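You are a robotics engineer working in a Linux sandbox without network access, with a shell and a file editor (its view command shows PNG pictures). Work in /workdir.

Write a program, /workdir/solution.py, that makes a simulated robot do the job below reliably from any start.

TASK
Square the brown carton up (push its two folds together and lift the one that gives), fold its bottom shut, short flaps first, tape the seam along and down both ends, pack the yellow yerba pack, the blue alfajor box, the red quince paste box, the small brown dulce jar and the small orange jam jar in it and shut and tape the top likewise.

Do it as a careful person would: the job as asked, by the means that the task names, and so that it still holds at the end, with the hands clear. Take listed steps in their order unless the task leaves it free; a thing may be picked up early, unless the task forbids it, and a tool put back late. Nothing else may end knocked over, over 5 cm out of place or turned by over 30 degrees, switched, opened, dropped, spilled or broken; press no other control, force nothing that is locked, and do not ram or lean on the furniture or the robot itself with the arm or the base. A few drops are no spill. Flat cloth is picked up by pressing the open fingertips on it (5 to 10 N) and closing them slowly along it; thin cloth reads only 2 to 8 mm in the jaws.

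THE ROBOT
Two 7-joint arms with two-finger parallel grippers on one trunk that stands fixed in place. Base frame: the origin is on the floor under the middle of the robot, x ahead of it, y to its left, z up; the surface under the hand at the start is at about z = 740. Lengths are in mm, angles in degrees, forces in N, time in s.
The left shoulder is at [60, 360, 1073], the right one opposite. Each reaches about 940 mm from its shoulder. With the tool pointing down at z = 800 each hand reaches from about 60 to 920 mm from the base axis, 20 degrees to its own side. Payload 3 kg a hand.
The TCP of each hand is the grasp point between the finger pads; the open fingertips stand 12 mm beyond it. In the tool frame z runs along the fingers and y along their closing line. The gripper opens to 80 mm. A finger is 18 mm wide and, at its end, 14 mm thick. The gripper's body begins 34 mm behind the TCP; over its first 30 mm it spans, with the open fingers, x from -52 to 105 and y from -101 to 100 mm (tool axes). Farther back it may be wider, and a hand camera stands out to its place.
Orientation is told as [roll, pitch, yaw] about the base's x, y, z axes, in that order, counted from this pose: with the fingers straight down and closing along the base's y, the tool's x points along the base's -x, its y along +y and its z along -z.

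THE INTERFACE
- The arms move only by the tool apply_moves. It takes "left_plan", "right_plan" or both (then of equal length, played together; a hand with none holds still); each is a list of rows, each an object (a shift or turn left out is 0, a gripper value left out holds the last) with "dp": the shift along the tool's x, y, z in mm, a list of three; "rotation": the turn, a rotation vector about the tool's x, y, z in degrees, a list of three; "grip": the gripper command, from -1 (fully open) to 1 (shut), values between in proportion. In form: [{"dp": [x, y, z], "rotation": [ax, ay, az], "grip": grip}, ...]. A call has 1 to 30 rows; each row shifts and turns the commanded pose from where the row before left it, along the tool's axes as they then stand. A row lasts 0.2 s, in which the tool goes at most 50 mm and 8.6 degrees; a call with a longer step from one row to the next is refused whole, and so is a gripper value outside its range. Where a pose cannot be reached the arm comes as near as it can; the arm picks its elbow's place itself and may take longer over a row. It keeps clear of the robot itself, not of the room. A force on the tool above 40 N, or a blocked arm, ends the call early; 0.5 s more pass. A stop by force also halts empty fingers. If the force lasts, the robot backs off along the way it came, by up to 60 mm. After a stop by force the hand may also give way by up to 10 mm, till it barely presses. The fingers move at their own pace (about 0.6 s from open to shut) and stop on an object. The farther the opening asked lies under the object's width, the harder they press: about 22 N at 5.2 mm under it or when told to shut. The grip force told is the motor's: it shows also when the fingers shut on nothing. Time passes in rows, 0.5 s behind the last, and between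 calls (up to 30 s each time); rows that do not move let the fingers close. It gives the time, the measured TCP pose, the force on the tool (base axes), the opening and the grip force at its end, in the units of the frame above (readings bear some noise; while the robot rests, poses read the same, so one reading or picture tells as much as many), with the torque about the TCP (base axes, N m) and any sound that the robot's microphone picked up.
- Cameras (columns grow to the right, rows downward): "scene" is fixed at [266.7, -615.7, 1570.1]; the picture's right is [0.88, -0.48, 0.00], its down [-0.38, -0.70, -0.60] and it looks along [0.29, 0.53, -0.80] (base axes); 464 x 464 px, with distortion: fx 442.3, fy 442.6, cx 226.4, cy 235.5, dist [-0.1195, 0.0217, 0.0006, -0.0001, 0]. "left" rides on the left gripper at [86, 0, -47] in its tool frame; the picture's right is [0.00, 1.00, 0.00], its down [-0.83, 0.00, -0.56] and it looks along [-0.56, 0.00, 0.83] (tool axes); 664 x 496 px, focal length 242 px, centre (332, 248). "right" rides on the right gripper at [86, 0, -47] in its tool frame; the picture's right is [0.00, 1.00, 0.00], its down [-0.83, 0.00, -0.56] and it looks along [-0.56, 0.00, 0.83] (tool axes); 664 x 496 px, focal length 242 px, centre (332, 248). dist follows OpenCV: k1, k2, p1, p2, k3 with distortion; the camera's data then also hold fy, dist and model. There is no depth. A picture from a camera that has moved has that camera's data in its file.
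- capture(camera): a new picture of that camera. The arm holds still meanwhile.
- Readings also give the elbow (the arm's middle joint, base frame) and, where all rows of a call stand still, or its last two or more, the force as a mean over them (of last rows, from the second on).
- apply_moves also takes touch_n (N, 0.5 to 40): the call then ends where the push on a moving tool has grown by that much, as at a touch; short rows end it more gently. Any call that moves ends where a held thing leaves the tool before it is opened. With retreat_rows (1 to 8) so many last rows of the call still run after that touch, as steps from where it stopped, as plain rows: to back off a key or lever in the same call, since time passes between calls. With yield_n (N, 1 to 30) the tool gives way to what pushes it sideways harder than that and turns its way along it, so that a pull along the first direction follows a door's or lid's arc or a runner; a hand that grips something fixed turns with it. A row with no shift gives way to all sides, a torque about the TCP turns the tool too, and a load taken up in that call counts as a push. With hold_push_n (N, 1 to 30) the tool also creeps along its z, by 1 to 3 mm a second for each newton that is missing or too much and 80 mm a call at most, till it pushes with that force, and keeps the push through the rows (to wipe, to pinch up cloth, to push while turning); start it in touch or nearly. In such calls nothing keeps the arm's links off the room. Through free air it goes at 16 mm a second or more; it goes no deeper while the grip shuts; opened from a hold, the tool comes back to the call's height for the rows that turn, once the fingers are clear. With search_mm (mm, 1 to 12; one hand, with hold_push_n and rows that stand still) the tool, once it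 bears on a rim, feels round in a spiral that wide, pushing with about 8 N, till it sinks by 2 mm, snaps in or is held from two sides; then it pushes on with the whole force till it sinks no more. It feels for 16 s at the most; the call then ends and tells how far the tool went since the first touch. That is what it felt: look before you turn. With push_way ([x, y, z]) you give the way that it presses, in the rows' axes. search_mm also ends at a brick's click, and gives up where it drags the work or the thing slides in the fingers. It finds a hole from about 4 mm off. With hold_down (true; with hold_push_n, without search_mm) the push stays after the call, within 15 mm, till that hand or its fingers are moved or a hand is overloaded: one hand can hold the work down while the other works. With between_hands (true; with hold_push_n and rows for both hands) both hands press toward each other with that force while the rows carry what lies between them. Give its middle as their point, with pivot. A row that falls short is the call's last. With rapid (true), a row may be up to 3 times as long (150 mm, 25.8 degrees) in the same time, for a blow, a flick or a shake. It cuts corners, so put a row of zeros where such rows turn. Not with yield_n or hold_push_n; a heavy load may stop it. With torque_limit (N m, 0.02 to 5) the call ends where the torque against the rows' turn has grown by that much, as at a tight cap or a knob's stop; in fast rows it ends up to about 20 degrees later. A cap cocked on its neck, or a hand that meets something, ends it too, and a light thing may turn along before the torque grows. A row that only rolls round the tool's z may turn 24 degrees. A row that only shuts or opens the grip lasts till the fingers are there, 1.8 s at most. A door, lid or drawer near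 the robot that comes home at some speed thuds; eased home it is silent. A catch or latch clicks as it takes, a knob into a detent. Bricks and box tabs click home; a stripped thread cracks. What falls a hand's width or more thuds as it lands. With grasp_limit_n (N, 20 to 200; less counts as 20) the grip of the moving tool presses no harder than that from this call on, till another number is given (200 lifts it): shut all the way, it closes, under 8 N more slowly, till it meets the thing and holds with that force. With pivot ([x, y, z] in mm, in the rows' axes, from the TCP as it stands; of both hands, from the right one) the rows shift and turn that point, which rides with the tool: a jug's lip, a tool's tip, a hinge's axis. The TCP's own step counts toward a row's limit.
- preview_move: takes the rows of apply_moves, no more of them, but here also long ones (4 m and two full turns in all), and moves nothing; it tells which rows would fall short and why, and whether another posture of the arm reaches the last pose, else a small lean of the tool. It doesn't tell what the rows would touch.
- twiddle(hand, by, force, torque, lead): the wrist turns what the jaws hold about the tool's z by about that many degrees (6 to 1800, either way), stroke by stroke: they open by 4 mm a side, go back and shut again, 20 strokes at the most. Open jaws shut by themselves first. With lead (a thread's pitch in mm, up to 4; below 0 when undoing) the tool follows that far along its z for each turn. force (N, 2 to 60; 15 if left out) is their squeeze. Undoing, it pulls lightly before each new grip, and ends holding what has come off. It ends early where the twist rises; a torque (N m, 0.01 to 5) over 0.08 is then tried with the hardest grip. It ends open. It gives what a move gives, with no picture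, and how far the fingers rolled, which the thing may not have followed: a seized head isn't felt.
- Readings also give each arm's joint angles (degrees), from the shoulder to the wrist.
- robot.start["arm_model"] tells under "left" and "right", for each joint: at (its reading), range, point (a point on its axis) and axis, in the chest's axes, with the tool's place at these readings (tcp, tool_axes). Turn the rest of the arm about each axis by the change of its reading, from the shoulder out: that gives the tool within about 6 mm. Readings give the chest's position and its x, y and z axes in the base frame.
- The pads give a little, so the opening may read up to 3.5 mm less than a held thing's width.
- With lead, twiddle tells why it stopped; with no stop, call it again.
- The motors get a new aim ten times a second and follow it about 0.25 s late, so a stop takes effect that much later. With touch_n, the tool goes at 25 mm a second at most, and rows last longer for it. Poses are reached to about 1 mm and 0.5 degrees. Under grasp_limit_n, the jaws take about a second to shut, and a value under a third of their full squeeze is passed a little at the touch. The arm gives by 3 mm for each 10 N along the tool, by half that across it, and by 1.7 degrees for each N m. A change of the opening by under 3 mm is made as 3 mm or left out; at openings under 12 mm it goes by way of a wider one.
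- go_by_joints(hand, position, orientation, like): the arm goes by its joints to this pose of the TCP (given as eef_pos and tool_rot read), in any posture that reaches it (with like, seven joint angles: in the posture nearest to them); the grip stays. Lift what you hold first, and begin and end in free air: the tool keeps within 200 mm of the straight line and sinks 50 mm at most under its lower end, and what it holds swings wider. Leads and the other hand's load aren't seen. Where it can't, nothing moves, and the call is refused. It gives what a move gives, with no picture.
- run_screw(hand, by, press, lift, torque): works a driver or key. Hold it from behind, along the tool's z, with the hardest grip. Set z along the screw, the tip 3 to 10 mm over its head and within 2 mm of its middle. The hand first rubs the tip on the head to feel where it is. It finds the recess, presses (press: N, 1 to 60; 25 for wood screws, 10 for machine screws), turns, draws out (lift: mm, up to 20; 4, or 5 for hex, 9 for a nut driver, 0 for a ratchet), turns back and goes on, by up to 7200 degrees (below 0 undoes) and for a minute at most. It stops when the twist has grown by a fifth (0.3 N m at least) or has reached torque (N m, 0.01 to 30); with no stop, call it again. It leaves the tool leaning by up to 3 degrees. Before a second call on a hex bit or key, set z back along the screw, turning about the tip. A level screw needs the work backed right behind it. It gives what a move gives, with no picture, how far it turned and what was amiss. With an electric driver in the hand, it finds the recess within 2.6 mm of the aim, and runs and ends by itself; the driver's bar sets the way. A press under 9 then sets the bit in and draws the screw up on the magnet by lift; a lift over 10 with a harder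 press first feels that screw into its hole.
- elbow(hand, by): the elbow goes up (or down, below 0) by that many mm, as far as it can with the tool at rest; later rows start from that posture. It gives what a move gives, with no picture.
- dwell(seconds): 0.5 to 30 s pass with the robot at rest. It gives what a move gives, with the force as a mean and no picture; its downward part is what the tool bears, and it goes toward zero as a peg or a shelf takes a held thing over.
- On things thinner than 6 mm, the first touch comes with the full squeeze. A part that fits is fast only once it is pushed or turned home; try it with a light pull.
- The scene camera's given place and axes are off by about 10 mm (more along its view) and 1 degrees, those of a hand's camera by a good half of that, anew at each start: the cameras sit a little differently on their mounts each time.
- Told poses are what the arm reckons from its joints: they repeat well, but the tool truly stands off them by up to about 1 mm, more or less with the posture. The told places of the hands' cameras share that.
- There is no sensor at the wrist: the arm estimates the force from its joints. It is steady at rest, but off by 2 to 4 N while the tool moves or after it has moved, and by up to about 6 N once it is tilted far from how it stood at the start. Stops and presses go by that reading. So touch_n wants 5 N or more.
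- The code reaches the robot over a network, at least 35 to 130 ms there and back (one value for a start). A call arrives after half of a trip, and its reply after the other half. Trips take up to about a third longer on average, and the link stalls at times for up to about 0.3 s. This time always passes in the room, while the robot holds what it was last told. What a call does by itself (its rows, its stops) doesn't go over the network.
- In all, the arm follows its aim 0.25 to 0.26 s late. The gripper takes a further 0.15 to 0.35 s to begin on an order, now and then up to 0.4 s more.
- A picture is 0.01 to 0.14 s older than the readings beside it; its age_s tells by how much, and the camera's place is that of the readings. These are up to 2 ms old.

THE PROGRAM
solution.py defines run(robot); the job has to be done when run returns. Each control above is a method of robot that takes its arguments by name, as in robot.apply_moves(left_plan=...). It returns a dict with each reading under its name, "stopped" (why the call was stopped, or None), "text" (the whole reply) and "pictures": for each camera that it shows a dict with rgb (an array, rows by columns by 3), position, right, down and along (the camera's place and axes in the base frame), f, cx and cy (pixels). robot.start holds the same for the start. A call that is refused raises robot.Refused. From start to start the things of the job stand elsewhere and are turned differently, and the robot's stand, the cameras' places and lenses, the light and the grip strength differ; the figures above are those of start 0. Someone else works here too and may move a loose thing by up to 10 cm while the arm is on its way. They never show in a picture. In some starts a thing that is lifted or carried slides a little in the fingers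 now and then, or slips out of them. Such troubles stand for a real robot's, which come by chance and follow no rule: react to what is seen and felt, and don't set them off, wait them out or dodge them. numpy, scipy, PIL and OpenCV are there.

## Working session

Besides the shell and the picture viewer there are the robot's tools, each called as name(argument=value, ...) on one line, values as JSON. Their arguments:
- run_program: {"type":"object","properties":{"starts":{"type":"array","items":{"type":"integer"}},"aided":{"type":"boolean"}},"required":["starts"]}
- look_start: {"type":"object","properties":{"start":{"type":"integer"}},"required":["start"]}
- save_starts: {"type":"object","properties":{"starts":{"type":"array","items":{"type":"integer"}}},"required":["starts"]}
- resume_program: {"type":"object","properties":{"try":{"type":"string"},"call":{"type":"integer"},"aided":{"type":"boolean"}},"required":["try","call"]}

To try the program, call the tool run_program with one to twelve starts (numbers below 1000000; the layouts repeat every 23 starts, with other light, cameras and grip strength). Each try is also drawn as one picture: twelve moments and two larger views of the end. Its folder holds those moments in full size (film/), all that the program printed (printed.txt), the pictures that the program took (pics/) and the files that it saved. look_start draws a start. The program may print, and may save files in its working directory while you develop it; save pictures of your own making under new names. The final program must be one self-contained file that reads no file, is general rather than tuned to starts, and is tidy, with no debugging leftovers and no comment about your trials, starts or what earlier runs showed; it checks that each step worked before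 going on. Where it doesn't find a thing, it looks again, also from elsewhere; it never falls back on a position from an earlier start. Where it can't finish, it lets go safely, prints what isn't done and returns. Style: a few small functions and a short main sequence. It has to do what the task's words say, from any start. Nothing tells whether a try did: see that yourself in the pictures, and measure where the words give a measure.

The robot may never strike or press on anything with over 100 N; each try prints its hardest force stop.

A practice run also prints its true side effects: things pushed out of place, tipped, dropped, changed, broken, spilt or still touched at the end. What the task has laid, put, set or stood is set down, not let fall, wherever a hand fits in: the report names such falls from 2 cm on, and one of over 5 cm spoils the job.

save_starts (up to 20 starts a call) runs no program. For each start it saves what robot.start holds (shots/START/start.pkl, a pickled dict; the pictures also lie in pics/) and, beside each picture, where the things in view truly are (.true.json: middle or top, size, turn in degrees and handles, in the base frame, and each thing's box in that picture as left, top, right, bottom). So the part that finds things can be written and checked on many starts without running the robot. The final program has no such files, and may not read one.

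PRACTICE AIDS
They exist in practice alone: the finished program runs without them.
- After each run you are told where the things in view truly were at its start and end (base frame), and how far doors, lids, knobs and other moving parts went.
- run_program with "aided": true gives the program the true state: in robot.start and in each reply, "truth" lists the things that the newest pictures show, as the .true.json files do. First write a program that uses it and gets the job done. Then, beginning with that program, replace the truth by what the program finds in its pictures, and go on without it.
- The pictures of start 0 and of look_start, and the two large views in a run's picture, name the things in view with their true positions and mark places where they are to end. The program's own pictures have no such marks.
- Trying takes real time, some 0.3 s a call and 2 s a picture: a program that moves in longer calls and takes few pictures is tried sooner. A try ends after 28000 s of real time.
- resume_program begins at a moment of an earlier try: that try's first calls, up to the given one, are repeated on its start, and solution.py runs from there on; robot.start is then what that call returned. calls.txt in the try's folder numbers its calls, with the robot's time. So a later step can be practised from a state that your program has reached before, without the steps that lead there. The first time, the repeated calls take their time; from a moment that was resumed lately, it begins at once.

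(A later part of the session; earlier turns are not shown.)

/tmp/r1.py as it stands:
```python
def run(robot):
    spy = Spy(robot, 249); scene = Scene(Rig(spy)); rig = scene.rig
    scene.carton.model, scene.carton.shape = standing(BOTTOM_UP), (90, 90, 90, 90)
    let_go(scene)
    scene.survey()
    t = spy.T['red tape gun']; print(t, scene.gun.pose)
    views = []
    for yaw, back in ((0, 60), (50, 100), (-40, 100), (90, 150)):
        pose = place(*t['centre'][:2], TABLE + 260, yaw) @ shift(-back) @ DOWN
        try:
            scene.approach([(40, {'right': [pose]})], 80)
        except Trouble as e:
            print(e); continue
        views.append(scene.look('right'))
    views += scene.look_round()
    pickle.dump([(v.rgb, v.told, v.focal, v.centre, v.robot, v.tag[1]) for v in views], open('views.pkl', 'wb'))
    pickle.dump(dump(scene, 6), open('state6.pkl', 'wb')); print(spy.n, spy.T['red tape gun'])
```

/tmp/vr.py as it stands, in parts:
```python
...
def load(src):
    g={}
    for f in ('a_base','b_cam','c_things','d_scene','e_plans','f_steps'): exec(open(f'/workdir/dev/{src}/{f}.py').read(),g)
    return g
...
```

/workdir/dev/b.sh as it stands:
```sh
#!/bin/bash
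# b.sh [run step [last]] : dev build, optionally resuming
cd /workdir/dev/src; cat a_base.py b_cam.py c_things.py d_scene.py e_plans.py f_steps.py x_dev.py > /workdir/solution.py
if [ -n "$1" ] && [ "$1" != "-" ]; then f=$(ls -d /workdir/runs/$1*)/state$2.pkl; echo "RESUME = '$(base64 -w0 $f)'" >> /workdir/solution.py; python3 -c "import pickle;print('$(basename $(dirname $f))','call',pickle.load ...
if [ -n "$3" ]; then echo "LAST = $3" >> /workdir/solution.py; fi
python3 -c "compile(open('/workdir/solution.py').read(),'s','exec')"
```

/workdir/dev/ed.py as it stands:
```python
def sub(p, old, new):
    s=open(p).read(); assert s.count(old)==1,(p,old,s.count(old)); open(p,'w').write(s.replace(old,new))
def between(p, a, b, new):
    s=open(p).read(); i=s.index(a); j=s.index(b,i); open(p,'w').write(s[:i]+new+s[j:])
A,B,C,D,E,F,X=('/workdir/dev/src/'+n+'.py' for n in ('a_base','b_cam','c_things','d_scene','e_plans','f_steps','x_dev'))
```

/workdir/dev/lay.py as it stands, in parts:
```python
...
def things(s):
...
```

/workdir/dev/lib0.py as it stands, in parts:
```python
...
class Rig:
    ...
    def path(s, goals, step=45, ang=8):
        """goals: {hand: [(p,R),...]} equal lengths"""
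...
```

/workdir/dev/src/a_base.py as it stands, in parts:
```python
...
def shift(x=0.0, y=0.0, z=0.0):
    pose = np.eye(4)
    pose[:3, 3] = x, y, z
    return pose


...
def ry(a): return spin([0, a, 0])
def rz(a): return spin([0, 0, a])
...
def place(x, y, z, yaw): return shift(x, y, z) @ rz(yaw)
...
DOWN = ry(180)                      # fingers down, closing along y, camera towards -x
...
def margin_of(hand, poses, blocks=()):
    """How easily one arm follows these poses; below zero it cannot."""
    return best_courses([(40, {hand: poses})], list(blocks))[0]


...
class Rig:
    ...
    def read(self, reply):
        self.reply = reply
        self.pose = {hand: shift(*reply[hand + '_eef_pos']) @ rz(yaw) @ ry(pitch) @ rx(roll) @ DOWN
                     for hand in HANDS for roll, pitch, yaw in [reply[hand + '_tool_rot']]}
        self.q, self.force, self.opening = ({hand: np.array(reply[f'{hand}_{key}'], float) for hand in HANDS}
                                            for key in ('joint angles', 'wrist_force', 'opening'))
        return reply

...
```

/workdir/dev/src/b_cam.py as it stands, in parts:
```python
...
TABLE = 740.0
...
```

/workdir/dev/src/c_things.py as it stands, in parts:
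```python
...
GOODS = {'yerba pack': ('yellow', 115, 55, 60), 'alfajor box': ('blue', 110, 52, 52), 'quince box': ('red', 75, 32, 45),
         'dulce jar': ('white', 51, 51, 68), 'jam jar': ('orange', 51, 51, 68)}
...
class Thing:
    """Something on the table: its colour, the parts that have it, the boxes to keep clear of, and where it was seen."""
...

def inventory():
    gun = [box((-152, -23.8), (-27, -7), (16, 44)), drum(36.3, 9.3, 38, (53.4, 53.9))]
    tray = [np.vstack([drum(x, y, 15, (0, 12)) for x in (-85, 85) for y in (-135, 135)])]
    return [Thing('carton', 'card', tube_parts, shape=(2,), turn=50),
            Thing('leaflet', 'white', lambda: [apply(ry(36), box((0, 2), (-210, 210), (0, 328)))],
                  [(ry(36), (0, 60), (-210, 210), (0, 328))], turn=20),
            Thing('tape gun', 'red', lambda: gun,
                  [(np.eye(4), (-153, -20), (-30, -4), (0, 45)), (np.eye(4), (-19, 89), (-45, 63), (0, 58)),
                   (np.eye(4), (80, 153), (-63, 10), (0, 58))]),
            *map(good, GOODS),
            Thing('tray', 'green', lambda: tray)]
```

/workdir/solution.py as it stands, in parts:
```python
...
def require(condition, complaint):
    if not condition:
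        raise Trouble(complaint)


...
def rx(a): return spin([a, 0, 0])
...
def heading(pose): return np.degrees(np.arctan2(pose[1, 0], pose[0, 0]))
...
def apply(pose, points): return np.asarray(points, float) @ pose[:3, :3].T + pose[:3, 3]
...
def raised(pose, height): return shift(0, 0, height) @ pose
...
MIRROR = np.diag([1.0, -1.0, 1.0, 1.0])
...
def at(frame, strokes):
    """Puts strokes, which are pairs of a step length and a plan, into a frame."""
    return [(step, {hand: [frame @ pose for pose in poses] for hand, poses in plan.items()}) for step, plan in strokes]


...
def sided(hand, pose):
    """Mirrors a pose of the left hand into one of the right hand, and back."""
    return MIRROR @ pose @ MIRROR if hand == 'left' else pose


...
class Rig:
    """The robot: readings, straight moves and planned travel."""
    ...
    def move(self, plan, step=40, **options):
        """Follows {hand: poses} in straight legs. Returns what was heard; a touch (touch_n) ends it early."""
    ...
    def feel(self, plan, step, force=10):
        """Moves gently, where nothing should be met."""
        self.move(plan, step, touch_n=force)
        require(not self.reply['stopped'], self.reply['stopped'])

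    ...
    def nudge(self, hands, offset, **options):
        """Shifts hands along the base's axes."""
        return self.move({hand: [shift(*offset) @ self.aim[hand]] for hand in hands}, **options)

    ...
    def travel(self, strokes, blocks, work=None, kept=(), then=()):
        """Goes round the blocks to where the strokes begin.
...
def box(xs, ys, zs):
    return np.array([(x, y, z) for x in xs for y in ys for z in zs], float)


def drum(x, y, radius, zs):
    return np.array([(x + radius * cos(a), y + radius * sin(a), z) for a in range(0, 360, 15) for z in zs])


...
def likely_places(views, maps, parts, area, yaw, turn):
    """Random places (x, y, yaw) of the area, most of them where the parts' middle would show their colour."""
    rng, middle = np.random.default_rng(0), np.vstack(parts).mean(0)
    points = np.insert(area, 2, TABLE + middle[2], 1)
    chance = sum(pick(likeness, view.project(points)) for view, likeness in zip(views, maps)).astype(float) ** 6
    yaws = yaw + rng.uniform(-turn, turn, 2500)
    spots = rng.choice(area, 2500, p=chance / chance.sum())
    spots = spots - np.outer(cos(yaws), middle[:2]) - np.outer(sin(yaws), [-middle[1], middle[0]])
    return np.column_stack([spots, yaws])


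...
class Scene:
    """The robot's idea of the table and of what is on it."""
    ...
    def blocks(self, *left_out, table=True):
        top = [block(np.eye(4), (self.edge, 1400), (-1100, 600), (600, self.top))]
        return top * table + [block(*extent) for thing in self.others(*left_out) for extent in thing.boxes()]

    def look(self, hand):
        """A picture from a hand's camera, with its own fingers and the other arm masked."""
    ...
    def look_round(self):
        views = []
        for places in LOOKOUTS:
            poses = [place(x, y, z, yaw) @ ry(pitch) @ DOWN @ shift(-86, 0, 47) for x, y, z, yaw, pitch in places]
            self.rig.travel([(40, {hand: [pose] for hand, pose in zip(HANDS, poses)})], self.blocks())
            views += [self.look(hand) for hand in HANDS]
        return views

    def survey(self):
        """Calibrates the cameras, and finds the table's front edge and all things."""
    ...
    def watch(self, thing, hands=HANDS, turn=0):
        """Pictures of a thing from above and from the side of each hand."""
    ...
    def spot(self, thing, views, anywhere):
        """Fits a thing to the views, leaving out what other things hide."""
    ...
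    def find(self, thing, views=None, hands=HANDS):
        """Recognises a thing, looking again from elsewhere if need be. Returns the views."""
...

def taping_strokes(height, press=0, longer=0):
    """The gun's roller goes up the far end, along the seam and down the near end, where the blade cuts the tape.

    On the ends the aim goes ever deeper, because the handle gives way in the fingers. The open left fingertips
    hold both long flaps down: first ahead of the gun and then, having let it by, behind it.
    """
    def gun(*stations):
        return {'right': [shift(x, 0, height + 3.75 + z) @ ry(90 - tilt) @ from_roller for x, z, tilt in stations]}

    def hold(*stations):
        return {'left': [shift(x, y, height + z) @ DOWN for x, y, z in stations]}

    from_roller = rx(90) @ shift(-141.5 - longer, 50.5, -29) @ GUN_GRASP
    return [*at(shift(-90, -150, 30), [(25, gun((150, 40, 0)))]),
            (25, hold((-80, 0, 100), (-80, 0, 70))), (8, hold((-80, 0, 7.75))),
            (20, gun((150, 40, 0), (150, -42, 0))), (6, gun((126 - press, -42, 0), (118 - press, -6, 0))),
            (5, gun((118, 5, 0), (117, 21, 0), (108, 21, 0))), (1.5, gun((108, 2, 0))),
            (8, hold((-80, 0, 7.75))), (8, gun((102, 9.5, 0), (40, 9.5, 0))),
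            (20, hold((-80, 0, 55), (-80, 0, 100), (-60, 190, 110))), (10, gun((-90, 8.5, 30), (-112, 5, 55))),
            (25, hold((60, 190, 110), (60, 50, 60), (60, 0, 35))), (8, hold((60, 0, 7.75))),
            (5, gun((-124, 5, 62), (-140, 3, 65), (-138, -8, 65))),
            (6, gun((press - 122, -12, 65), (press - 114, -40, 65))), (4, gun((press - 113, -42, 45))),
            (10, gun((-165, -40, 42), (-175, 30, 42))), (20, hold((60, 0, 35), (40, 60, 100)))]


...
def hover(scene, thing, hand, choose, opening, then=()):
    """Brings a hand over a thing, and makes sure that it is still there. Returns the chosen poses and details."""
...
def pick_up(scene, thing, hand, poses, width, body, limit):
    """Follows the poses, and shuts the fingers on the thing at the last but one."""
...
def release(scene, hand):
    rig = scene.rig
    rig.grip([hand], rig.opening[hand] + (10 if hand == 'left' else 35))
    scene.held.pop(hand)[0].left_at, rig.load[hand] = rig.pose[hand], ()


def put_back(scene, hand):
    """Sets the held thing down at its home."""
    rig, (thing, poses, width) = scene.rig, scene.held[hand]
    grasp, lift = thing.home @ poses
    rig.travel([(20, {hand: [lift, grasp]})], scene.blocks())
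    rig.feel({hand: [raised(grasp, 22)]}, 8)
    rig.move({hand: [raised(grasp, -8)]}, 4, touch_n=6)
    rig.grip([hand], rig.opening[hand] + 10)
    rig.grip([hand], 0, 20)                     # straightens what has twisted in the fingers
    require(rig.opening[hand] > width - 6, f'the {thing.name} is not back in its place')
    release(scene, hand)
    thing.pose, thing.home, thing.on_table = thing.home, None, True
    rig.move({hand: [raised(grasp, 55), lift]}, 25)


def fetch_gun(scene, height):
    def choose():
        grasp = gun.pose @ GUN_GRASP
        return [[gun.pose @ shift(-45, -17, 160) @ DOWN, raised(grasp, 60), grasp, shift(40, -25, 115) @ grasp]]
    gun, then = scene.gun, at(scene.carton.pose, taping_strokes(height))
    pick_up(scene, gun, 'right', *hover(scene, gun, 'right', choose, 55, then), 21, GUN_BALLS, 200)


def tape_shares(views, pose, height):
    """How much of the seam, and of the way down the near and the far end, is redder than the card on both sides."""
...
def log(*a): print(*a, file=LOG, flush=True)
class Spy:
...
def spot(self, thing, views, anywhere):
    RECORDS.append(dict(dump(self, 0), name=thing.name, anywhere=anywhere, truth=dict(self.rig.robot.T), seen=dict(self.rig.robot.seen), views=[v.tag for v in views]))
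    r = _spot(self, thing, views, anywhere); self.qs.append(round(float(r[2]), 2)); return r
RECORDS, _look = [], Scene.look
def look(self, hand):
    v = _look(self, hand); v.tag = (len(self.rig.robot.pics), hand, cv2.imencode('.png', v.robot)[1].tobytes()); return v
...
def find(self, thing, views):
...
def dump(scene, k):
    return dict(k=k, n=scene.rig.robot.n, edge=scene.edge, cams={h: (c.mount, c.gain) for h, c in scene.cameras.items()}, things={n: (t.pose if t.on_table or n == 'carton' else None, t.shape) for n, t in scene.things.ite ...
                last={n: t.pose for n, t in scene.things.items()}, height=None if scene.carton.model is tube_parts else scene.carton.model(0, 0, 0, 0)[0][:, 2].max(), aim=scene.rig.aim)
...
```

resume_program(try="094_start1031", call=240, aided=true)

```text
start 1031: the program ran to its end; ended at 554 s after 132 calls; force stops 0; side effects: none; picture: runs/097_start1031/film.png
truly, at the start (base frame, mm): brown carton middle [651.0, -203.0, 742.0], turned -90.0 degrees; yellow yerba pack middle [669.0, 169.0, 775.0], turned 13.0 degrees; brown carton inside top [606.0, -203.0, 823.0], turned -90.0 degrees; blue alfajor box middle [648.0, 258.0, 771.0], turned 13.0 degrees; red quince paste box middle [700.0, 37.0, 767.0], turned 13.0 degrees; small brown dulce jar middle [636.0, 83.0, 779.0], turned 13.0 degrees; small orange jam jar middle [737.0, 108.0, 779.0], turned 13.0 degrees; brown carton left bottom flap middle [563.0, -163.0, 748.0], turned to 0.0 degrees (shut 90.0, open 0.0); brown carton front bottom flap middle [560.0, -204.0, 742.0], turned to 0.0 degrees (shut 90.0, open 0.0); brown carton back bottom flap middle [561.0, -363.0, 751.0], turned to 0.0 degrees (shut 90.0, open 0.0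); brown carton left wall middle [651.0, -163.0, 748.0], turned to 2.0 degrees (shut 90.0, open 0.0); brown carton back wall middle [652.0, -363.0, 751.0], turned to 178.0 degrees (shut 90.0, open 0.0); green parts tray middle [672.0, 156.0, 746.0], turned 13.0 degrees; brown carton left top flap middle [738.0, -162.0, 748.0], turned to 0.0 degrees (shut 90.0, open 0.0); brown carton front top flap middle [742.0, -202.0, 742.0], turned to 0.0 degrees (shut 90.0, open 0.0); brown carton back top flap middle [744.0, -362.0, 751.0], turned to 0.0 degrees (shut 90.0, open 0.0)
truly, at the end (base frame, mm): brown carton middle [537.0, -105.0, 871.0], turned -154.0 degrees; yellow yerba pack middle [669.0, 169.0, 775.0], turned 13.0 degrees; brown carton inside top [574.0, -178.0, 916.0], turned -154.0 degrees; blue alfajor box middle [648.0, 258.0, 771.0], turned 13.0 degrees; red quince paste box middle [700.0, 37.0, 767.0], turned 13.0 degrees; small brown dulce jar middle [636.0, 83.0, 779.0], turned 13.0 degrees; small orange jam jar middle [737.0, 108.0, 779.0], turned 13.0 degrees; brown carton right bottom flap middle [499.0, -217.0, 918.0], turned to 90.5 degrees (shut 90.0, open 0.0); brown carton back bottom flap middle [587.0, -218.0, 922.0], turned to 90.2 degrees (shut 90.0, open 0.0); brown carton right wall middle [462.0, -234.0, 871.0], turned to 87.8 degrees (shut 90.0, open 0.0); brown carton front bottom flap middle [555.0, -141.0, 922.0], turned to 90.3 degrees (shut 90.0, open 0.0); brown carton back wall middle [605.0, -254.0, 871.0], turned to 92.2 degrees (shut 90.0, open 0.0); brown carton left bottom flap middle [643.0, -142.0, 918.0], turned to 90.1 degrees (shut 90.0, open 0.0); brown carton right top flap middle [462.0, -234.0, 784.0], turned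 to -0.0 degrees (shut 90.0, open 0.0); brown carton back top flap middle [604.0, -253.0, 780.0], turned to 1.1 degrees (shut 90.0, open 0.0); brown carton left wall middle [680.0, -125.0, 871.0], turned to 87.8 degrees (shut 90.0, open 0.0)
truly, parts that move: brown carton left bottom flap turns from 90 (shut) to 0 (open) degrees: 0 at the start, 0 to 90.1 on the way, 90.1 at the end; brown carton front bottom flap turns from 90 (shut) to 0 (open) degrees: 0 at the start, 0 to 90.3 on the way, 90.3 at the end; brown carton back bottom flap turns from 90 (shut) to 0 (open) degrees: 0 at the start, 0 to 90.2 on the way, 90.2 at the end; brown carton left wall turns from 90 (shut) to 0 (open) degrees: 2 at the start, 2 to 87.8 on the way, 87.8 at the end; brown carton back wall turns from 90 (shut) to 0 (open) degrees: 178 at the start, 92.2 to 178 on the way, 92.2 at the end; brown carton left top flap turns from 90 (shut) to 0 (open) degrees: 0 at the start, 0 to 0 on the way, 0 at the end; brown carton front top flap turns from 90 (shut) to 0 (open) degrees: 0 at the start, 0 to 0.8 on the way, 0.8 at the end; brown carton back top flap turns from 90 (shut) to 0 (open) degrees: 0 at the start, 0 to 1.1 on the way, 1.1 at the end
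{'name': 'red tape gun', 'centre': [678.0, -688.0, 769.0], 'size': [307.0, 125.0, 58.0], 'yaw': -6.0, 'tilt': 0, 'foot_top_z': [740.0, 798.0], 'handles': [[583.0, -695.0, 769.0]]} [[   1.     0.1    0.   678.3]
 [  -0.1    1.     0.  -688.1]
 [   0.     0.     1.   740. ]
 [   0.     0.     0.     1. ]]
372 {'name': 'red tape gun', 'centre': [678.0, -688.0, 769.0], 'size': [307.0, 125.0, 58.0], 'yaw': -6.0, 'tilt': 0, 'foot_top_z': [740.0, 798.0], 'handles': [[583.0, -695.0, 769.0]]}
```

```bash
cd /workdir; grep -n '^F\|^  24[0-9]' runs/097_start1031/log.txt | head -24; sed -i 's/Spy(robot, 240)/Spy(robot, 249)/' solution.py /tmp/r1.py; tail -20 solution.py | head -5
```

```text
1:  241 dwell  [0,0,0] [3,1,0] 80.1 21.9 
2:  242 apply [42,29,0,85,0,66,68] l [0,0,0] [3,1,0] 80.1 21.9 
3:  243 apply [42,28,0,83,0,69,68] l [0,0,0] [3,1,0] 80.1 21.9 
4:  244 apply [-60,29,33,121,-18,18,-17] r [0,0,0] [3,0,3] 80.1 32.0  heard: thud
5:  245 apply [-62,26,36,122,-15,19,-19] r [0,0,0] [3,-1,0] 80.1 32.0 
6:  246 apply [42,28,0,83,0,69,68] l [0,0,0] [3,0,0] 80.1 32.0 
7:  247 apply [-71,11,46,119,0,36,-28] r [0,0,0] [2,0,1] 80.1 32.0 
8:  248 apply [42,29,0,83,0,69,68] [-71,11,46,119,1,36,-28] lr [0,0,0] [1,0,2] 80.1 79.6 
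9:  249 go_by left [0,0,0] [2,0,3] 80.1 79.6 
46:F 297 carton [ 571. -180.   26.] [81. 87. 84. 85.] [0.71] err [-0.3  0.5] -0.4 Bb90 Bf90 Bl90 Br90 Tb1 Tf1 Tl0 Tr-0 w88
47:F 297 leaflet [ 855. -260.   -0.]  [0.53]  
48:F 297 tape gun [ 678. -688.   -6.]  [0.92] err [-0.3  0.1] 0.3 age20 
49:F 297 yerba pack [668. 168.  14.]  [0.91] err [1.5 0.7] -0.5 
50:F 297 alfajor box [646. 257.  13.]  [0.9] err [1.6 0.3] -0.5 
51:F 297 quince box [699.  37.  14.]  [0.61] err [ 0.5 -0.5] -1.2 
52:F 297 dulce jar [635.  83.   0.]  [0.97] err [1.1 0.4] 0.0 
53:F 297 jam jar [736. 107.   0.]  [0.85] err [1.5 0.8] 0.0 
54:F 297 tray [671. 156.  13.]  [0.94] err [ 0.5 -0.4] -0.4 age19 
_take = take
def take(scene, thing):
    h = _take(scene, thing); log('H', thing.name, h, scene.rig.opening['left']); return h
def run(robot):
    spy = Spy(robot, 249); scene = Scene(Rig(spy)); rig = scene.rig
```

resume_program(try="094_start1031", call=249, aided=true)

```text
start 1031: the program ran to its end; ended at 563 s after 133 calls; force stops 0; side effects: none; picture: runs/098_start1031/film.png
truly, at the start (base frame, mm): brown carton middle [651.0, -203.0, 742.0], turned -90.0 degrees; yellow yerba pack middle [669.0, 169.0, 775.0], turned 13.0 degrees; brown carton inside top [606.0, -203.0, 823.0], turned -90.0 degrees; blue alfajor box middle [648.0, 258.0, 771.0], turned 13.0 degrees; red quince paste box middle [700.0, 37.0, 767.0], turned 13.0 degrees; small brown dulce jar middle [636.0, 83.0, 779.0], turned 13.0 degrees; small orange jam jar middle [737.0, 108.0, 779.0], turned 13.0 degrees; brown carton left bottom flap middle [563.0, -163.0, 748.0], turned to 0.0 degrees (shut 90.0, open 0.0); brown carton front bottom flap middle [560.0, -204.0, 742.0], turned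 to 0.0 degrees (shut 90.0, open 0.0); brown carton back bottom flap middle [561.0, -363.0, 751.0], turned to 0.0 degrees (shut 90.0, open 0.0); brown carton left wall middle [651.0, -163.0, 748.0], turned to 2.0 degrees (shut 90.0, open 0.0); brown carton back wall middle [652.0, -363.0, 751.0], turned to 178.0 degrees (shut 90.0, open 0.0); green parts tray middle [672.0, 156.0, 746.0], turned 13.0 degrees; brown carton left top flap middle [738.0, -162.0, 748.0], turned to 0.0 degrees (shut 90.0, open 0.0); brown carton front top flap middle [742.0, -202.0, 742.0], turned to 0.0 degrees (shut 90.0, open 0.0); brown carton back top flap middle [744.0, -362.0, 751.0], turned to 0.0 degrees (shut 90.0, open 0.0)
truly, at the end (base frame, mm): brown carton middle [537.0, -105.0, 871.0], turned -154.0 degrees; yellow yerba pack middle [669.0, 169.0, 775.0], turned 13.0 degrees; brown carton inside top [574.0, -178.0, 916.0], turned -154.0 degrees; blue alfajor box middle [648.0, 258.0, 771.0], turned 13.0 degrees; red quince paste box middle [700.0, 37.0, 767.0], turned 13.0 degrees; small brown dulce jar middle [636.0, 83.0, 779.0], turned 13.0 degrees; small orange jam jar middle [737.0, 108.0, 779.0], turned 13.0 degrees; brown carton right bottom flap middle [499.0, -217.0, 918.0], turned to 90.5 degrees (shut 90.0, open 0.0); brown carton back bottom flap middle [587.0, -218.0, 922.0], turned to 90.2 degrees (shut 90.0, open 0.0); brown carton right wall middle [462.0, -234.0, 871.0], turned to 87.8 degrees (shut 90.0, open 0.0); brown carton front bottom flap middle [555.0, -141.0, 922.0], turned to 90.3 degrees (shut 90.0, open 0.0); brown carton back wall middle [605.0, -254.0, 871.0], turned to 92.2 degrees (shut 90.0, open 0.0); brown carton left bottom flap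 middle [643.0, -142.0, 918.0], turned to 90.1 degrees (shut 90.0, open 0.0); brown carton right top flap middle [462.0, -234.0, 784.0], turned to -0.0 degrees (shut 90.0, open 0.0); brown carton back top flap middle [604.0, -253.0, 780.0], turned to 1.1 degrees (shut 90.0, open 0.0); brown carton left wall middle [680.0, -125.0, 871.0], turned to 87.8 degrees (shut 90.0, open 0.0)
truly, parts that move: brown carton left bottom flap turns from 90 (shut) to 0 (open) degrees: 0 at the start, 0 to 90.1 on the way, 90.1 at the end; brown carton front bottom flap turns from 90 (shut) to 0 (open) degrees: 0 at the start, 0 to 90.3 on the way, 90.3 at the end; brown carton back bottom flap turns from 90 (shut) to 0 (open) degrees: 0 at the start, 0 to 90.2 on the way, 90.2 at the end; brown carton left wall turns from 90 (shut) to 0 (open) degrees: 2 at the start, 2 to 87.8 on the way, 87.8 at the end; brown carton back wall turns from 90 (shut) to 0 (open) degrees: 178 at the start, 92.2 to 178 on the way, 92.2 at the end; brown carton left top flap turns from 90 (shut) to 0 (open) degrees: 0 at the start, 0 to 0 on the way, 0 at the end; brown carton front top flap turns from 90 (shut) to 0 (open) degrees: 0 at the start, 0 to 0.8 on the way, 0.8 at the end; brown carton back top flap turns from 90 (shut) to 0 (open) degrees: 0 at the start, 0 to 1.1 on the way, 1.1 at the end
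{'name': 'red tape gun', 'centre': [681.0, -630.0, 769.0], 'size': [307.0, 125.0, 58.0], 'yaw': -2.0, 'tilt': 0, 'foot_top_z': [740.0, 798.0], 'handles': [[587.0, -644.0, 769.0]]} [[   1.     0.     0.   680.5]
 [  -0.     1.     0.  -630. ]
 [   0.     0.     1.   740. ]
 [   0.     0.     0.     1. ]]
382 {'name': 'red tape gun', 'centre': [681.0, -630.0, 769.0], 'size': [307.0, 125.0, 58.0], 'yaw': -2.0, 'tilt': 0, 'foot_top_z': [740.0, 798.0], 'handles': [[587.0, -644.0, 769.0]]}
```

```bash
cd /workdir/dev; export OMP_NUM_THREADS=1; cat > /tmp/t1.py <<'EOF'
import json,warnings; warnings.simplefilter('ignore')
for f in ('a_base','b_cam','c_things','d_scene','e_plans'): exec(open('/workdir/dev/src/'+f+'.py').read())
L=json.load(open('/workdir/dev/layouts.json'))
ST=((-140,29),(-120,103),(-80,170),(-20,226),(55,266),(120,284),(180,292),(240,298),(240,330))
for cam,off,pitch in ((0,0,0),(0,-70,0),(180,-70,0),(0,-70,-20),(0,0,-20),(180,-70,-20)):
    r=[]
    for k in sorted(L,key=int):
        g=L[k]['tape gun']; P=place(g[0],g[1],TABLE,g[2])
        r.append(round(margin_of('right',[P@shift(x+off,-17,z)@ry(pitch*z/300)@rz(cam)@DOWN for x,z in ST[::-1]])))
    print(cam,off,pitch,r)
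EOF
python3 /tmp/t1.py
```

```text
0 0 0 [19, -99, -99, -99, -99, -99, -99, -99, 3, 19, -99, -99, -99, -99, 24, -1, -99, 4, -99, -99, -99, -99, -99]
0 -70 0 [7, -99, 24, -99, -99, -99, 21, -99, 18, 14, 28, -99, 20, -99, 30, 17, -99, -52, -99, -99, 24, -99, -99]
180 -70 0 [0, -99, 20, -99, -99, -99, 25, -99, 20, 15, 19, -99, 20, -99, 12, 17, -99, -57, -99, -99, 20, -99, -99]
0 -70 -20 [-1, 24, 24, 28, -99, 24, 20, 24, 20, 13, 30, 21, 18, 28, 30, 14, 18, -59, 29, 24, 22, 26, 29]
0 0 -20 [15, -99, 27, -99, -99, -99, 28, -99, 24, 17, 28, -99, 23, -99, 30, 19, -99, -3, 13, 13, 28, -99, -26]
180 -70 -20 [-21, 19, 24, 23, -99, 26, 22, 7, 19, 13, 20, 19, 18, 22, 15, 8, 15, -62, 21, 28, 24, 26, 14]
```

```bash
cd /workdir/dev; cat > /tmp/e2.py <<'EOF'
import sys; sys.path.insert(0,'/workdir/dev')
from ed import *
sub(B, "rng, middle = np.random.default_rng(0), np.vstack(parts).mean(0)", "rng, middle = np.random.default_rng(0), parts[0].mean(0)")
sub(B, "most of them where the parts' middle would show their colour", "most of them where the first part's middle shows the colour")
between(C, 'def inventory():', '    tray = ', '''def tape_gun(overturned=False):
    """Its handle and its roll's hub are red. When it lies overturned, its steel plate hides most of the hub."""
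    frame, handle = np.eye(4), box((-152, -23.8), (-27, -7), (16, 44))
    parts = [drum(36.3, 9.3, 38, (53.4, 53.9)), handle]
    if overturned:
        frame, hub = shift(0, 0, 58) @ rx(180), drum(36.3, 9.3, 38, (4, 4.5))
        parts = [apply(frame, handle), apply(frame, hub[hub[:, 1] > 25])]
    boxes = [(frame, (-153, -20), (-30, -4), (0, 45)), (frame, (-19, 89), (-45, 63), (0, 58)),
             (frame, (80, 153), (-63, 10), (0, 58))]
    return Thing('tape gun', 'red', lambda: parts, boxes, turn=180)


def inventory():
''')
between(C, "            Thing('tape gun', 'red', lambda: gun,", "            Thing('tray'", '''            tape_gun(), *map(good, GOODS), ''')
sub(C, "*map(good, GOODS),             Thing('tray'", "*map(good, GOODS), Thing('tray'")
sub(E, '''def taping_strokes(''', '''HINGE = shift(-140, -17, 29)        # pinched here, the gun swings in the fingers and its handle's end clears the palm


def laying_way():
    """The hand's poses at the hinge from the lying gun to the hanging one; on the way down its nose is only dragged."""
    stations = (0, 0), (20, 74), (60, 141), (120, 197), (195, 237), (260, 255), (320, 263), (380, 269), (380, 300)
    return [HINGE @ shift(x, 0, z) @ ry(-z / 10) @ DOWN for x, z in stations]


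def taping_strokes(''')
sub(F, '''    grasp, lift = thing.home @ poses
    rig.travel([(20, {hand: [lift, grasp]})], scene.blocks())
    rig.feel({hand: [raised(grasp, 22)]}, 8)
''', '''    *way, grasp = thing.home @ poses[::-1]
    rig.travel([(20, {hand: [*way, grasp]})], scene.blocks())
    rig.feel({hand: [*way[1:], raised(grasp, 22)]}, 8)
''')
sub(F, "[raised(grasp, 55), lift]}, 25)", "[raised(grasp, 55), way[-1]]}, 25)")
sub(F, '''def fetch_gun(scene, height):
''', '''def turn_back(scene, gun, home):
    """Lifts the overturned gun by its handle's end till it hangs, and lays it on its other side, at or before home."""
    def choose():
        pinch = gun.pose @ sided('left', HINGE) @ rz(180) @ DOWN
        return [[pinch @ shift(120, 0, -140), raised(pinch, 60), pinch, raised(pinch, 310)]]

    hanging = np.array([(-140, 10, z, 45) for z in (-50, -130, -210)])
    pick_up(scene, gun, 'right', *hover(scene, gun, 'right', choose, 55), 21, hanging, 20)
    way = laying_way()
    gun.home = max((home @ shift(-back) for back in range(0, 121, 30)),
                   key=lambda site: min(margin_of('right', list(site @ way), scene.blocks()), 15))
    scene.held['right'] = gun, way, scene.held['right'][2]
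    put_back(scene, 'right')


def recover_gun(scene):
    """Looks where and how the gun has landed after leaving the fingers, and sets it right side up."""
    def quality(gun):
        scene.things['tape gun'] = gun
        gun.pose, _, agreement = scene.spot(gun, views, True)
        return agreement

    views, overturned = scene.look_round(), tape_gun(overturned=True)
    qualities = quality(scene.gun), quality(overturned)
    require(max(qualities) > 0.45, 'the tape gun is not to be found')
    if qualities[1] > qualities[0]:
        turn_back(scene, overturned, scene.gun.home)
        scene.gun.pose = overturned.pose
    scene.things['tape gun'] = scene.gun


def fetch_gun(scene, height):
''')
sub(F, '''    gun, then = scene.gun, at(scene.carton.pose, taping_strokes(height))
''', '''
    gun, then = scene.gun, at(scene.carton.pose, taping_strokes(height))
    if gun.home is not None:
        recover_gun(scene)
''')
EOF
python3 /tmp/e2.py; sed -n '/^def inventory/,$p' src/c_things.py; cat rp.py | head -40
cat > /tmp/r2.py <<'EOF'
def show(spy, tag):
    spy.capture(camera='scene'); spy.capture(camera='right'); t = spy.T['red tape gun']; log('GUN', spy.n, tag, t['centre'], t['handles'], t['yaw'], t['tilt'], t['foot_top_z'])
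IN_HAND = False
def run(robot):
    spy = Spy(robot, 0); scene = Scene(Rig(spy)); rig = scene.rig
    try:
        scene.survey()
        gun, home = scene.gun, scene.gun.pose
        def choose():
            pinch = gun.pose @ HINGE @ rz(180) @ DOWN
            return [[pinch @ shift(120, 0, -140), raised(pinch, 60), pinch, raised(pinch, 310)]]
        hanging = np.array([(-140, -10, z, 45) for z in (-50, -130, -210)])
        pick_up(scene, gun, 'right', *hover(scene, gun, 'right', choose, 55), 21, hanging, 20)
        show(spy, 'hanging')
        way = [MIRROR @ p @ MIRROR for p in laying_way()]
        turn = np.random.default_rng(int(home[0, 3])).uniform(-25, 25)
        site = max((home @ rz(turn) @ shift(-back) for back in range(0, 121, 30)), key=lambda site: min(margin_of('right', list(site @ way), scene.blocks()), 15))
        log('SITE', site[:2, 3], heading(site))
        way = list(site @ way)[::-1]
        rig.travel([(20, {'right': way})], scene.blocks()); show(spy, 'top')
        for k, p in enumerate(way[1:]):
            rig.move({'right': [p]}, 8); show(spy, k)
        release(scene, 'right'); rig.nudge(['right'], (0, 0, 150)); show(spy, 'laid')
        views = [scene.look('right')] + scene.watch(gun, ['right'], 40)
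        pickle.dump([(v.rgb, v.told, v.focal, v.centre, v.robot, v.tag[1]) for v in views], open('views.pkl', 'wb'))
        pickle.dump(dump(scene, 1), open('state1.pkl', 'wb')); log('STATE', spy.n)
        gun.on_table = False
        scene.qs = []; recover_gun(scene); log('Q', scene.qs); show(spy, 'recovered')
        gun.on_table = True; scene.find(gun, hands=['right'])
    except Exception as e:
        log('FAILED', traceback.format_exc()[-900:]); print('failed', spy.n, repr(e)[:200]); show(spy, 'end')
    pickle.dump(RECORDS, open('records.pkl', 'wb'))
EOF
./b.sh -; cat /tmp/r2.py >> /workdir/solution.py
```

```text
def inventory():
    tray = [np.vstack([drum(x, y, 15, (0, 12)) for x in (-85, 85) for y in (-135, 135)])]
    return [Thing('carton', 'card', tube_parts, shape=(2,), turn=50),
            Thing('leaflet', 'white', lambda: [apply(ry(36), box((0, 2), (-210, 210), (0, 328)))],
                  [(ry(36), (0, 60), (-210, 210), (0, 328))], turn=20),
            tape_gun(), *map(good, GOODS), Thing('tray', 'green', lambda: tray)]
import sys,json,glob,time,pickle,numpy as np,cv2,os
SRC='/workdir/dev/src/'
for f in ('a_base','b_cam','c_things','d_scene','e_plans','f_steps'): exec(compile(open(SRC+f+'.py').read(),f,'exec'))
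np.set_printoptions(suppress=True,precision=1,linewidth=200)
from cam import load
TRUE = {'carton': 'brown carton', 'leaflet': 'carton leaflet', 'tape gun': 'red tape gun', 'tray': 'green parts tray', 'yerba pack': 'yellow yerba pack', 'alfajor box': 'blue alfajor box',
        'quince box': 'red quince paste box', 'dulce jar': 'small brown dulce jar', 'jam jar': 'small orange jam jar'}
def records(run, name=None):
    d=glob.glob(f'/workdir/runs/{run}')[0]; pics=[f for f in sorted(glob.glob(d+'/pics/*.png'),key=lambda f:int(os.path.basename(f).split('_')[0]))]; pics=pics[-int(open(d+'/npics.txt').read()):] if os.path.exists(d+'/npics.txt') else pics[3:]
    for r in pickle.load(open(d+'/records.pkl','rb')):
        if name is None or r['name'] in name: r['pics'],r['run']=pics,run; yield r
def setup(r):
    sc=Scene(None); sc.edge=r['edge']
    for h,c in sc.cameras.items(): c.mount,c.gain=r['cams'][h]
    for n,t in sc.things.items(): t.pose,t.shape=r['things'][n]; t.on_table=t.pose is not None; t.pose=r.get('last',{}).get(n,t.pose)
    if r['height']: sc.carton.model=standing(int(r['height']))
    V=[]
    for k,h,m in r['views']:
        f=r['pics'][k-1]; assert h in f,(f,h); v=View(sc.cameras[h],load(f)); v.robot=v.hidden=cv2.imdecode(np.frombuffer(m,np.uint8),0); v.file=f; V.append(v)
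    return sc,V
def true_pose(r,near):
    T,n=r['truth'],r['n']; fresh=lambda k:k in T and n-r['seen'][k]<=2
    if r['name']=='carton' and r['height']:
        W={k:np.array(T[x]['centre'][:2]) for k,x in (('f','brown carton'),('b','brown carton back wall'),('l','brown carton left wall'),('r','brown carton right wall')) if fresh(x)}
        L={k:apply(inv(near),[*p,0])[:2] for k,p in W.items()}; N={k:np.sign(p)*([0,81.75] if k in 'fb' else [121.75,0]) for k,p in L.items()}
        if len(W)<3: return None
        x=least_squares(lambda x:np.concatenate([apply(place(x[0],x[1],0,x[2]),[*N[k],0])[:2]-L[k] for k in W]),[0,0,0.]).x
        return near@place(x[0],x[1],0,x[2])
    t=T.get(TRUE[r['name']])
    if t is None: return None
    yaw=heading(near) if 'jar' in r['name'] else heading(near)+wrap(t['yaw']+90*(r['name']=='carton')-heading(near),180)
    return place(*t['centre'][:2],TABLE,yaw)
def error(r,pose):
    P=true_pose(r,pose)
    return None if P is None else np.array([*(inv(pose)@P)[:2,3],heading(inv(pose)@P)])
def overlay(v,colour,parts,zoom=2,size=520):
    im=cv2.resize(v.rgb,None,fx=zoom,fy=zoom,interpolation=cv2.INTER_CUBIC); i,j,share,n,e=outline(v,v.likeness(colour),parts,4); C=np.vstack(parts); uv=v.project(C[i]+(C[j]-C[i])*share); d=e-dot(uv,n)
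    for p,dd in zip(uv,d): cv2.circle(im,(zoom*(p+.5)).astype(int).tolist(),1,(255,0,0) if np.isnan(dd) else (0,255,0) if abs(dd)<1 else (255,255,0) if dd>0 else (0,255,255),-1)
    a=v.project(C); c=(zoom*(a.min(0)+a.max(0))/2).astype(int); im=np.pad(im,((size,size),(size,size),(0,0))); c=np.clip(c,0,[zoom*664,zoom*496])
    return im[c[1]+size//2:c[1]+size//2+size,c[0]+size//2:c[0]+size//2+size]
```

run_program(starts=[2,4], aided=true)

```text
start 2: the program ran to its end; ended at 262 s after 183 calls; force stops 0; side effects: none; picture: runs/099_start2/film.png
truly, at the start (base frame, mm): brown carton middle [560.0, -235.0, 742.0], turned -90.0 degrees; yellow yerba pack middle [721.0, 64.0, 775.0], turned -112.0 degrees; brown carton inside top [515.0, -235.0, 823.0], turned -90.0 degrees; blue alfajor box middle [806.0, 29.0, 771.0], turned -112.0 degrees; red quince paste box middle [596.0, 115.0, 767.0], turned -112.0 degrees; small brown dulce jar middle [671.0, 140.0, 779.0], turned -112.0 degrees; small orange jam jar middle [632.0, 44.0, 779.0], turned -112.0 degrees; brown carton front bottom flap middle [469.0, -235.0, 742.0], turned to 0.0 degrees (shut 90.0, open 0.0); brown carton left bottom flap middle [473.0, -195.0, 748.0], turned to 0.0 degrees (shut 90.0, open 0.0); brown carton back bottom flap middle [469.0, -395.0, 751.0], turned to 0.0 degrees (shut 90.0, open 0.0); brown carton left wall middle [560.0, -195.0, 748.0], turned to 2.0 degrees (shut 90.0, open 0.0); brown carton back wall middle [560.0, -395.0, 751.0], turned to 178.0 degrees (shut 90.0, open 0.0); brown carton front top flap middle [651.0, -235.0, 742.0], turned to 0.0 degrees (shut 90.0, open 0.0); brown carton left top flap middle [647.0, -195.0, 748.0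], turned to 0.0 degrees (shut 90.0, open 0.0); brown carton back top flap middle [651.0, -395.0, 751.0], turned to 0.0 degrees (shut 90.0, open 0.0); green parts tray middle [709.0, 69.0, 746.0], turned -112.0 degrees
truly, at the end (base frame, mm): brown carton middle [560.0, -235.0, 742.0], turned -90.0 degrees; yellow yerba pack middle [721.0, 64.0, 775.0], turned -112.0 degrees; brown carton inside top [515.0, -235.0, 823.0], turned -90.0 degrees; blue alfajor box middle [806.0, 29.0, 771.0], turned -112.0 degrees; red quince paste box middle [596.0, 115.0, 767.0], turned -112.0 degrees; small brown dulce jar middle [671.0, 140.0, 779.0], turned -112.0 degrees; small orange jam jar middle [632.0, 44.0, 779.0], turned -112.0 degrees; red tape gun middle [596.0, -634.0, 769.0], turned 0.0 degrees; brown carton right wall middle [560.0, -435.0, 745.0], turned to 2.0 degrees (shut 90.0, open 0.0); brown carton right bottom flap middle [472.0, -435.0, 745.0], turned to -0.0 degrees (shut 90.0, open 0.0); brown carton right top flap middle [647.0, -435.0, 745.0], turned to -0.0 degrees (shut 90.0, open 0.0); brown carton back wall middle [560.0, -395.0, 751.0], turned to 178.0 degrees (shut 90.0, open 0.0); brown carton back bottom flap middle [469.0, -395.0, 751.0], turned to 0.0 degrees (shut 90.0, open 0.0); brown carton back top flap middle [651.0, -395.0, 751.0], turned to 0.0 degrees (shut 90.0, open 0.0); green parts tray middle [709.0, 69.0, 746.0], turned -112.0 degrees
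truly, parts that move: brown carton front bottom flap turns from 90 (shut) to 0 (open) degrees: 0 at the start, 0 to 0 on the way, 0 at the end; brown carton left bottom flap turns from 90 (shut) to 0 (open) degrees: 0 at the start, 0 to 0 on the way, 0 at the end; brown carton back bottom flap turns from 90 (shut) to 0 (open) degrees: 0 at the start, 0 to 0 on the way, 0 at the end; brown carton left wall turns from 90 (shut) to 0 (open) degrees: 2 at the start, 2 to 2 on the way, 2 at the end; brown carton back wall turns from 90 (shut) to 0 (open) degrees: 178 at the start, 178 to 178 on the way, 178 at the end; brown carton front top flap turns from 90 (shut) to 0 (open) degrees: 0 at the start, 0 to 0 on the way, 0 at the end; brown carton left top flap turns from 90 (shut) to 0 (open) degrees: 0 at the start, 0 to 0 on the way, 0 at the end; brown carton back top flap turns from 90 (shut) to 0 (open) degrees: 0 at the start, 0 to 0 on the way, 0 at the end

start 4: the program ran to its end; ended at 183 s after 158 calls; force stops 0; side effects: none; picture: runs/099_start4/film.png
truly, at the start (base frame, mm): brown carton middle [619.0, -287.0, 742.0], turned -66.0 degrees; yellow yerba pack middle [812.0, 95.0, 775.0], turned 155.0 degrees; brown carton inside top [578.0, -305.0, 823.0], turned -66.0 degrees; blue alfajor box middle [773.0, 12.0, 771.0], turned 155.0 degrees; red quince paste box middle [869.0, 218.0, 767.0], turned 155.0 degrees; small brown dulce jar middle [891.0, 141.0, 779.0], turned 155.0 degrees; small orange jam jar middle [796.0, 185.0, 779.0], turned 155.0 degrees; brown carton left wall middle [603.0, -251.0, 748.0], turned to 2.0 degrees (shut 90.0, open 0.0); brown carton left bottom flap middle [523.0, -286.0, 748.0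], turned to 0.0 degrees (shut 90.0, open 0.0); dessert plate middle [540.0, 828.0, 875.0], turned 0.0 degrees; brown carton front bottom flap middle [535.0, -324.0, 742.0], turned to 0.0 degrees (shut 90.0, open 0.0); alfajor middle [570.0, 828.0, 889.0], turned 0.0 degrees; brown carton left top flap middle [683.0, -216.0, 748.0], turned to 0.0 degrees (shut 90.0, open 0.0); brown carton front top flap middle [703.0, -251.0, 742.0], turned to 0.0 degrees (shut 90.0, open 0.0); brown carton back wall middle [683.0, -434.0, 751.0], turned to 178.0 degrees (shut 90.0, open 0.0); brown carton back bottom flap middle [599.0, -470.0, 751.0], turned to 0.0 degrees (shut 90.0, open 0.0)
truly, at the end (base frame, mm): brown carton middle [619.0, -287.0, 742.0], turned -66.0 degrees; yellow yerba pack middle [812.0, 95.0, 775.0], turned 155.0 degrees; brown carton inside top [578.0, -305.0, 823.0], turned -66.0 degrees; blue alfajor box middle [773.0, 12.0, 771.0], turned 155.0 degrees; red quince paste box middle [869.0, 218.0, 767.0], turned 155.0 degrees; small brown dulce jar middle [891.0, 141.0, 779.0], turned 155.0 degrees; small orange jam jar middle [796.0, 185.0, 779.0], turned 155.0 degrees; brown carton left bottom flap middle [523.0, -286.0, 748.0], turned to 0.0 degrees (shut 90.0, open 0.0); brown carton front bottom flap middle [535.0, -324.0, 742.0], turned to 0.0 degrees (shut 90.0, open 0.0); brown carton left wall middle [603.0, -251.0, 748.0], turned to 2.0 degrees (shut 90.0, open 0.0); brown carton back bottom flap middle [599.0, -470.0, 751.0], turned to 0.0 degrees (shut 90.0, open 0.0); brown carton left top flap middle [683.0, -216.0, 748.0], turned to 0.0 degrees (shut 90.0, open 0.0); brown carton front top flap middle [703.0, -251.0, 742.0], turned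 to 0.0 degrees (shut 90.0, open 0.0); brown carton back wall middle [683.0, -434.0, 751.0], turned to 178.0 degrees (shut 90.0, open 0.0)
truly, parts that move: brown carton left wall turns from 90 (shut) to 0 (open) degrees: 2 at the start, 2 to 2 on the way, 2 at the end; brown carton left bottom flap turns from 90 (shut) to 0 (open) degrees: 0 at the start, 0 to 0 on the way, 0 at the end; brown carton front bottom flap turns from 90 (shut) to 0 (open) degrees: 0 at the start, 0 to 0 on the way, 0 at the end; brown carton left top flap turns from 90 (shut) to 0 (open) degrees: 0 at the start, 0 to 0 on the way, 0 at the end; brown carton front top flap turns from 90 (shut) to 0 (open) degrees: 0 at the start, 0 to 0 on the way, 0 at the end; brown carton back wall turns from 90 (shut) to 0 (open) degrees: 178 at the start, 178 to 178 on the way, 178 at the end; brown carton back bottom flap turns from 90 (shut) to 0 (open) degrees: 0 at the start, 0 to 0 on the way, 0 at the end; brown carton back top flap turns from 90 (shut) to 0 (open) degrees: 0 at the start, 0 to 0 on the way, 0 at the end
failed 156 Trouble('the tape gun is not to be found')
```

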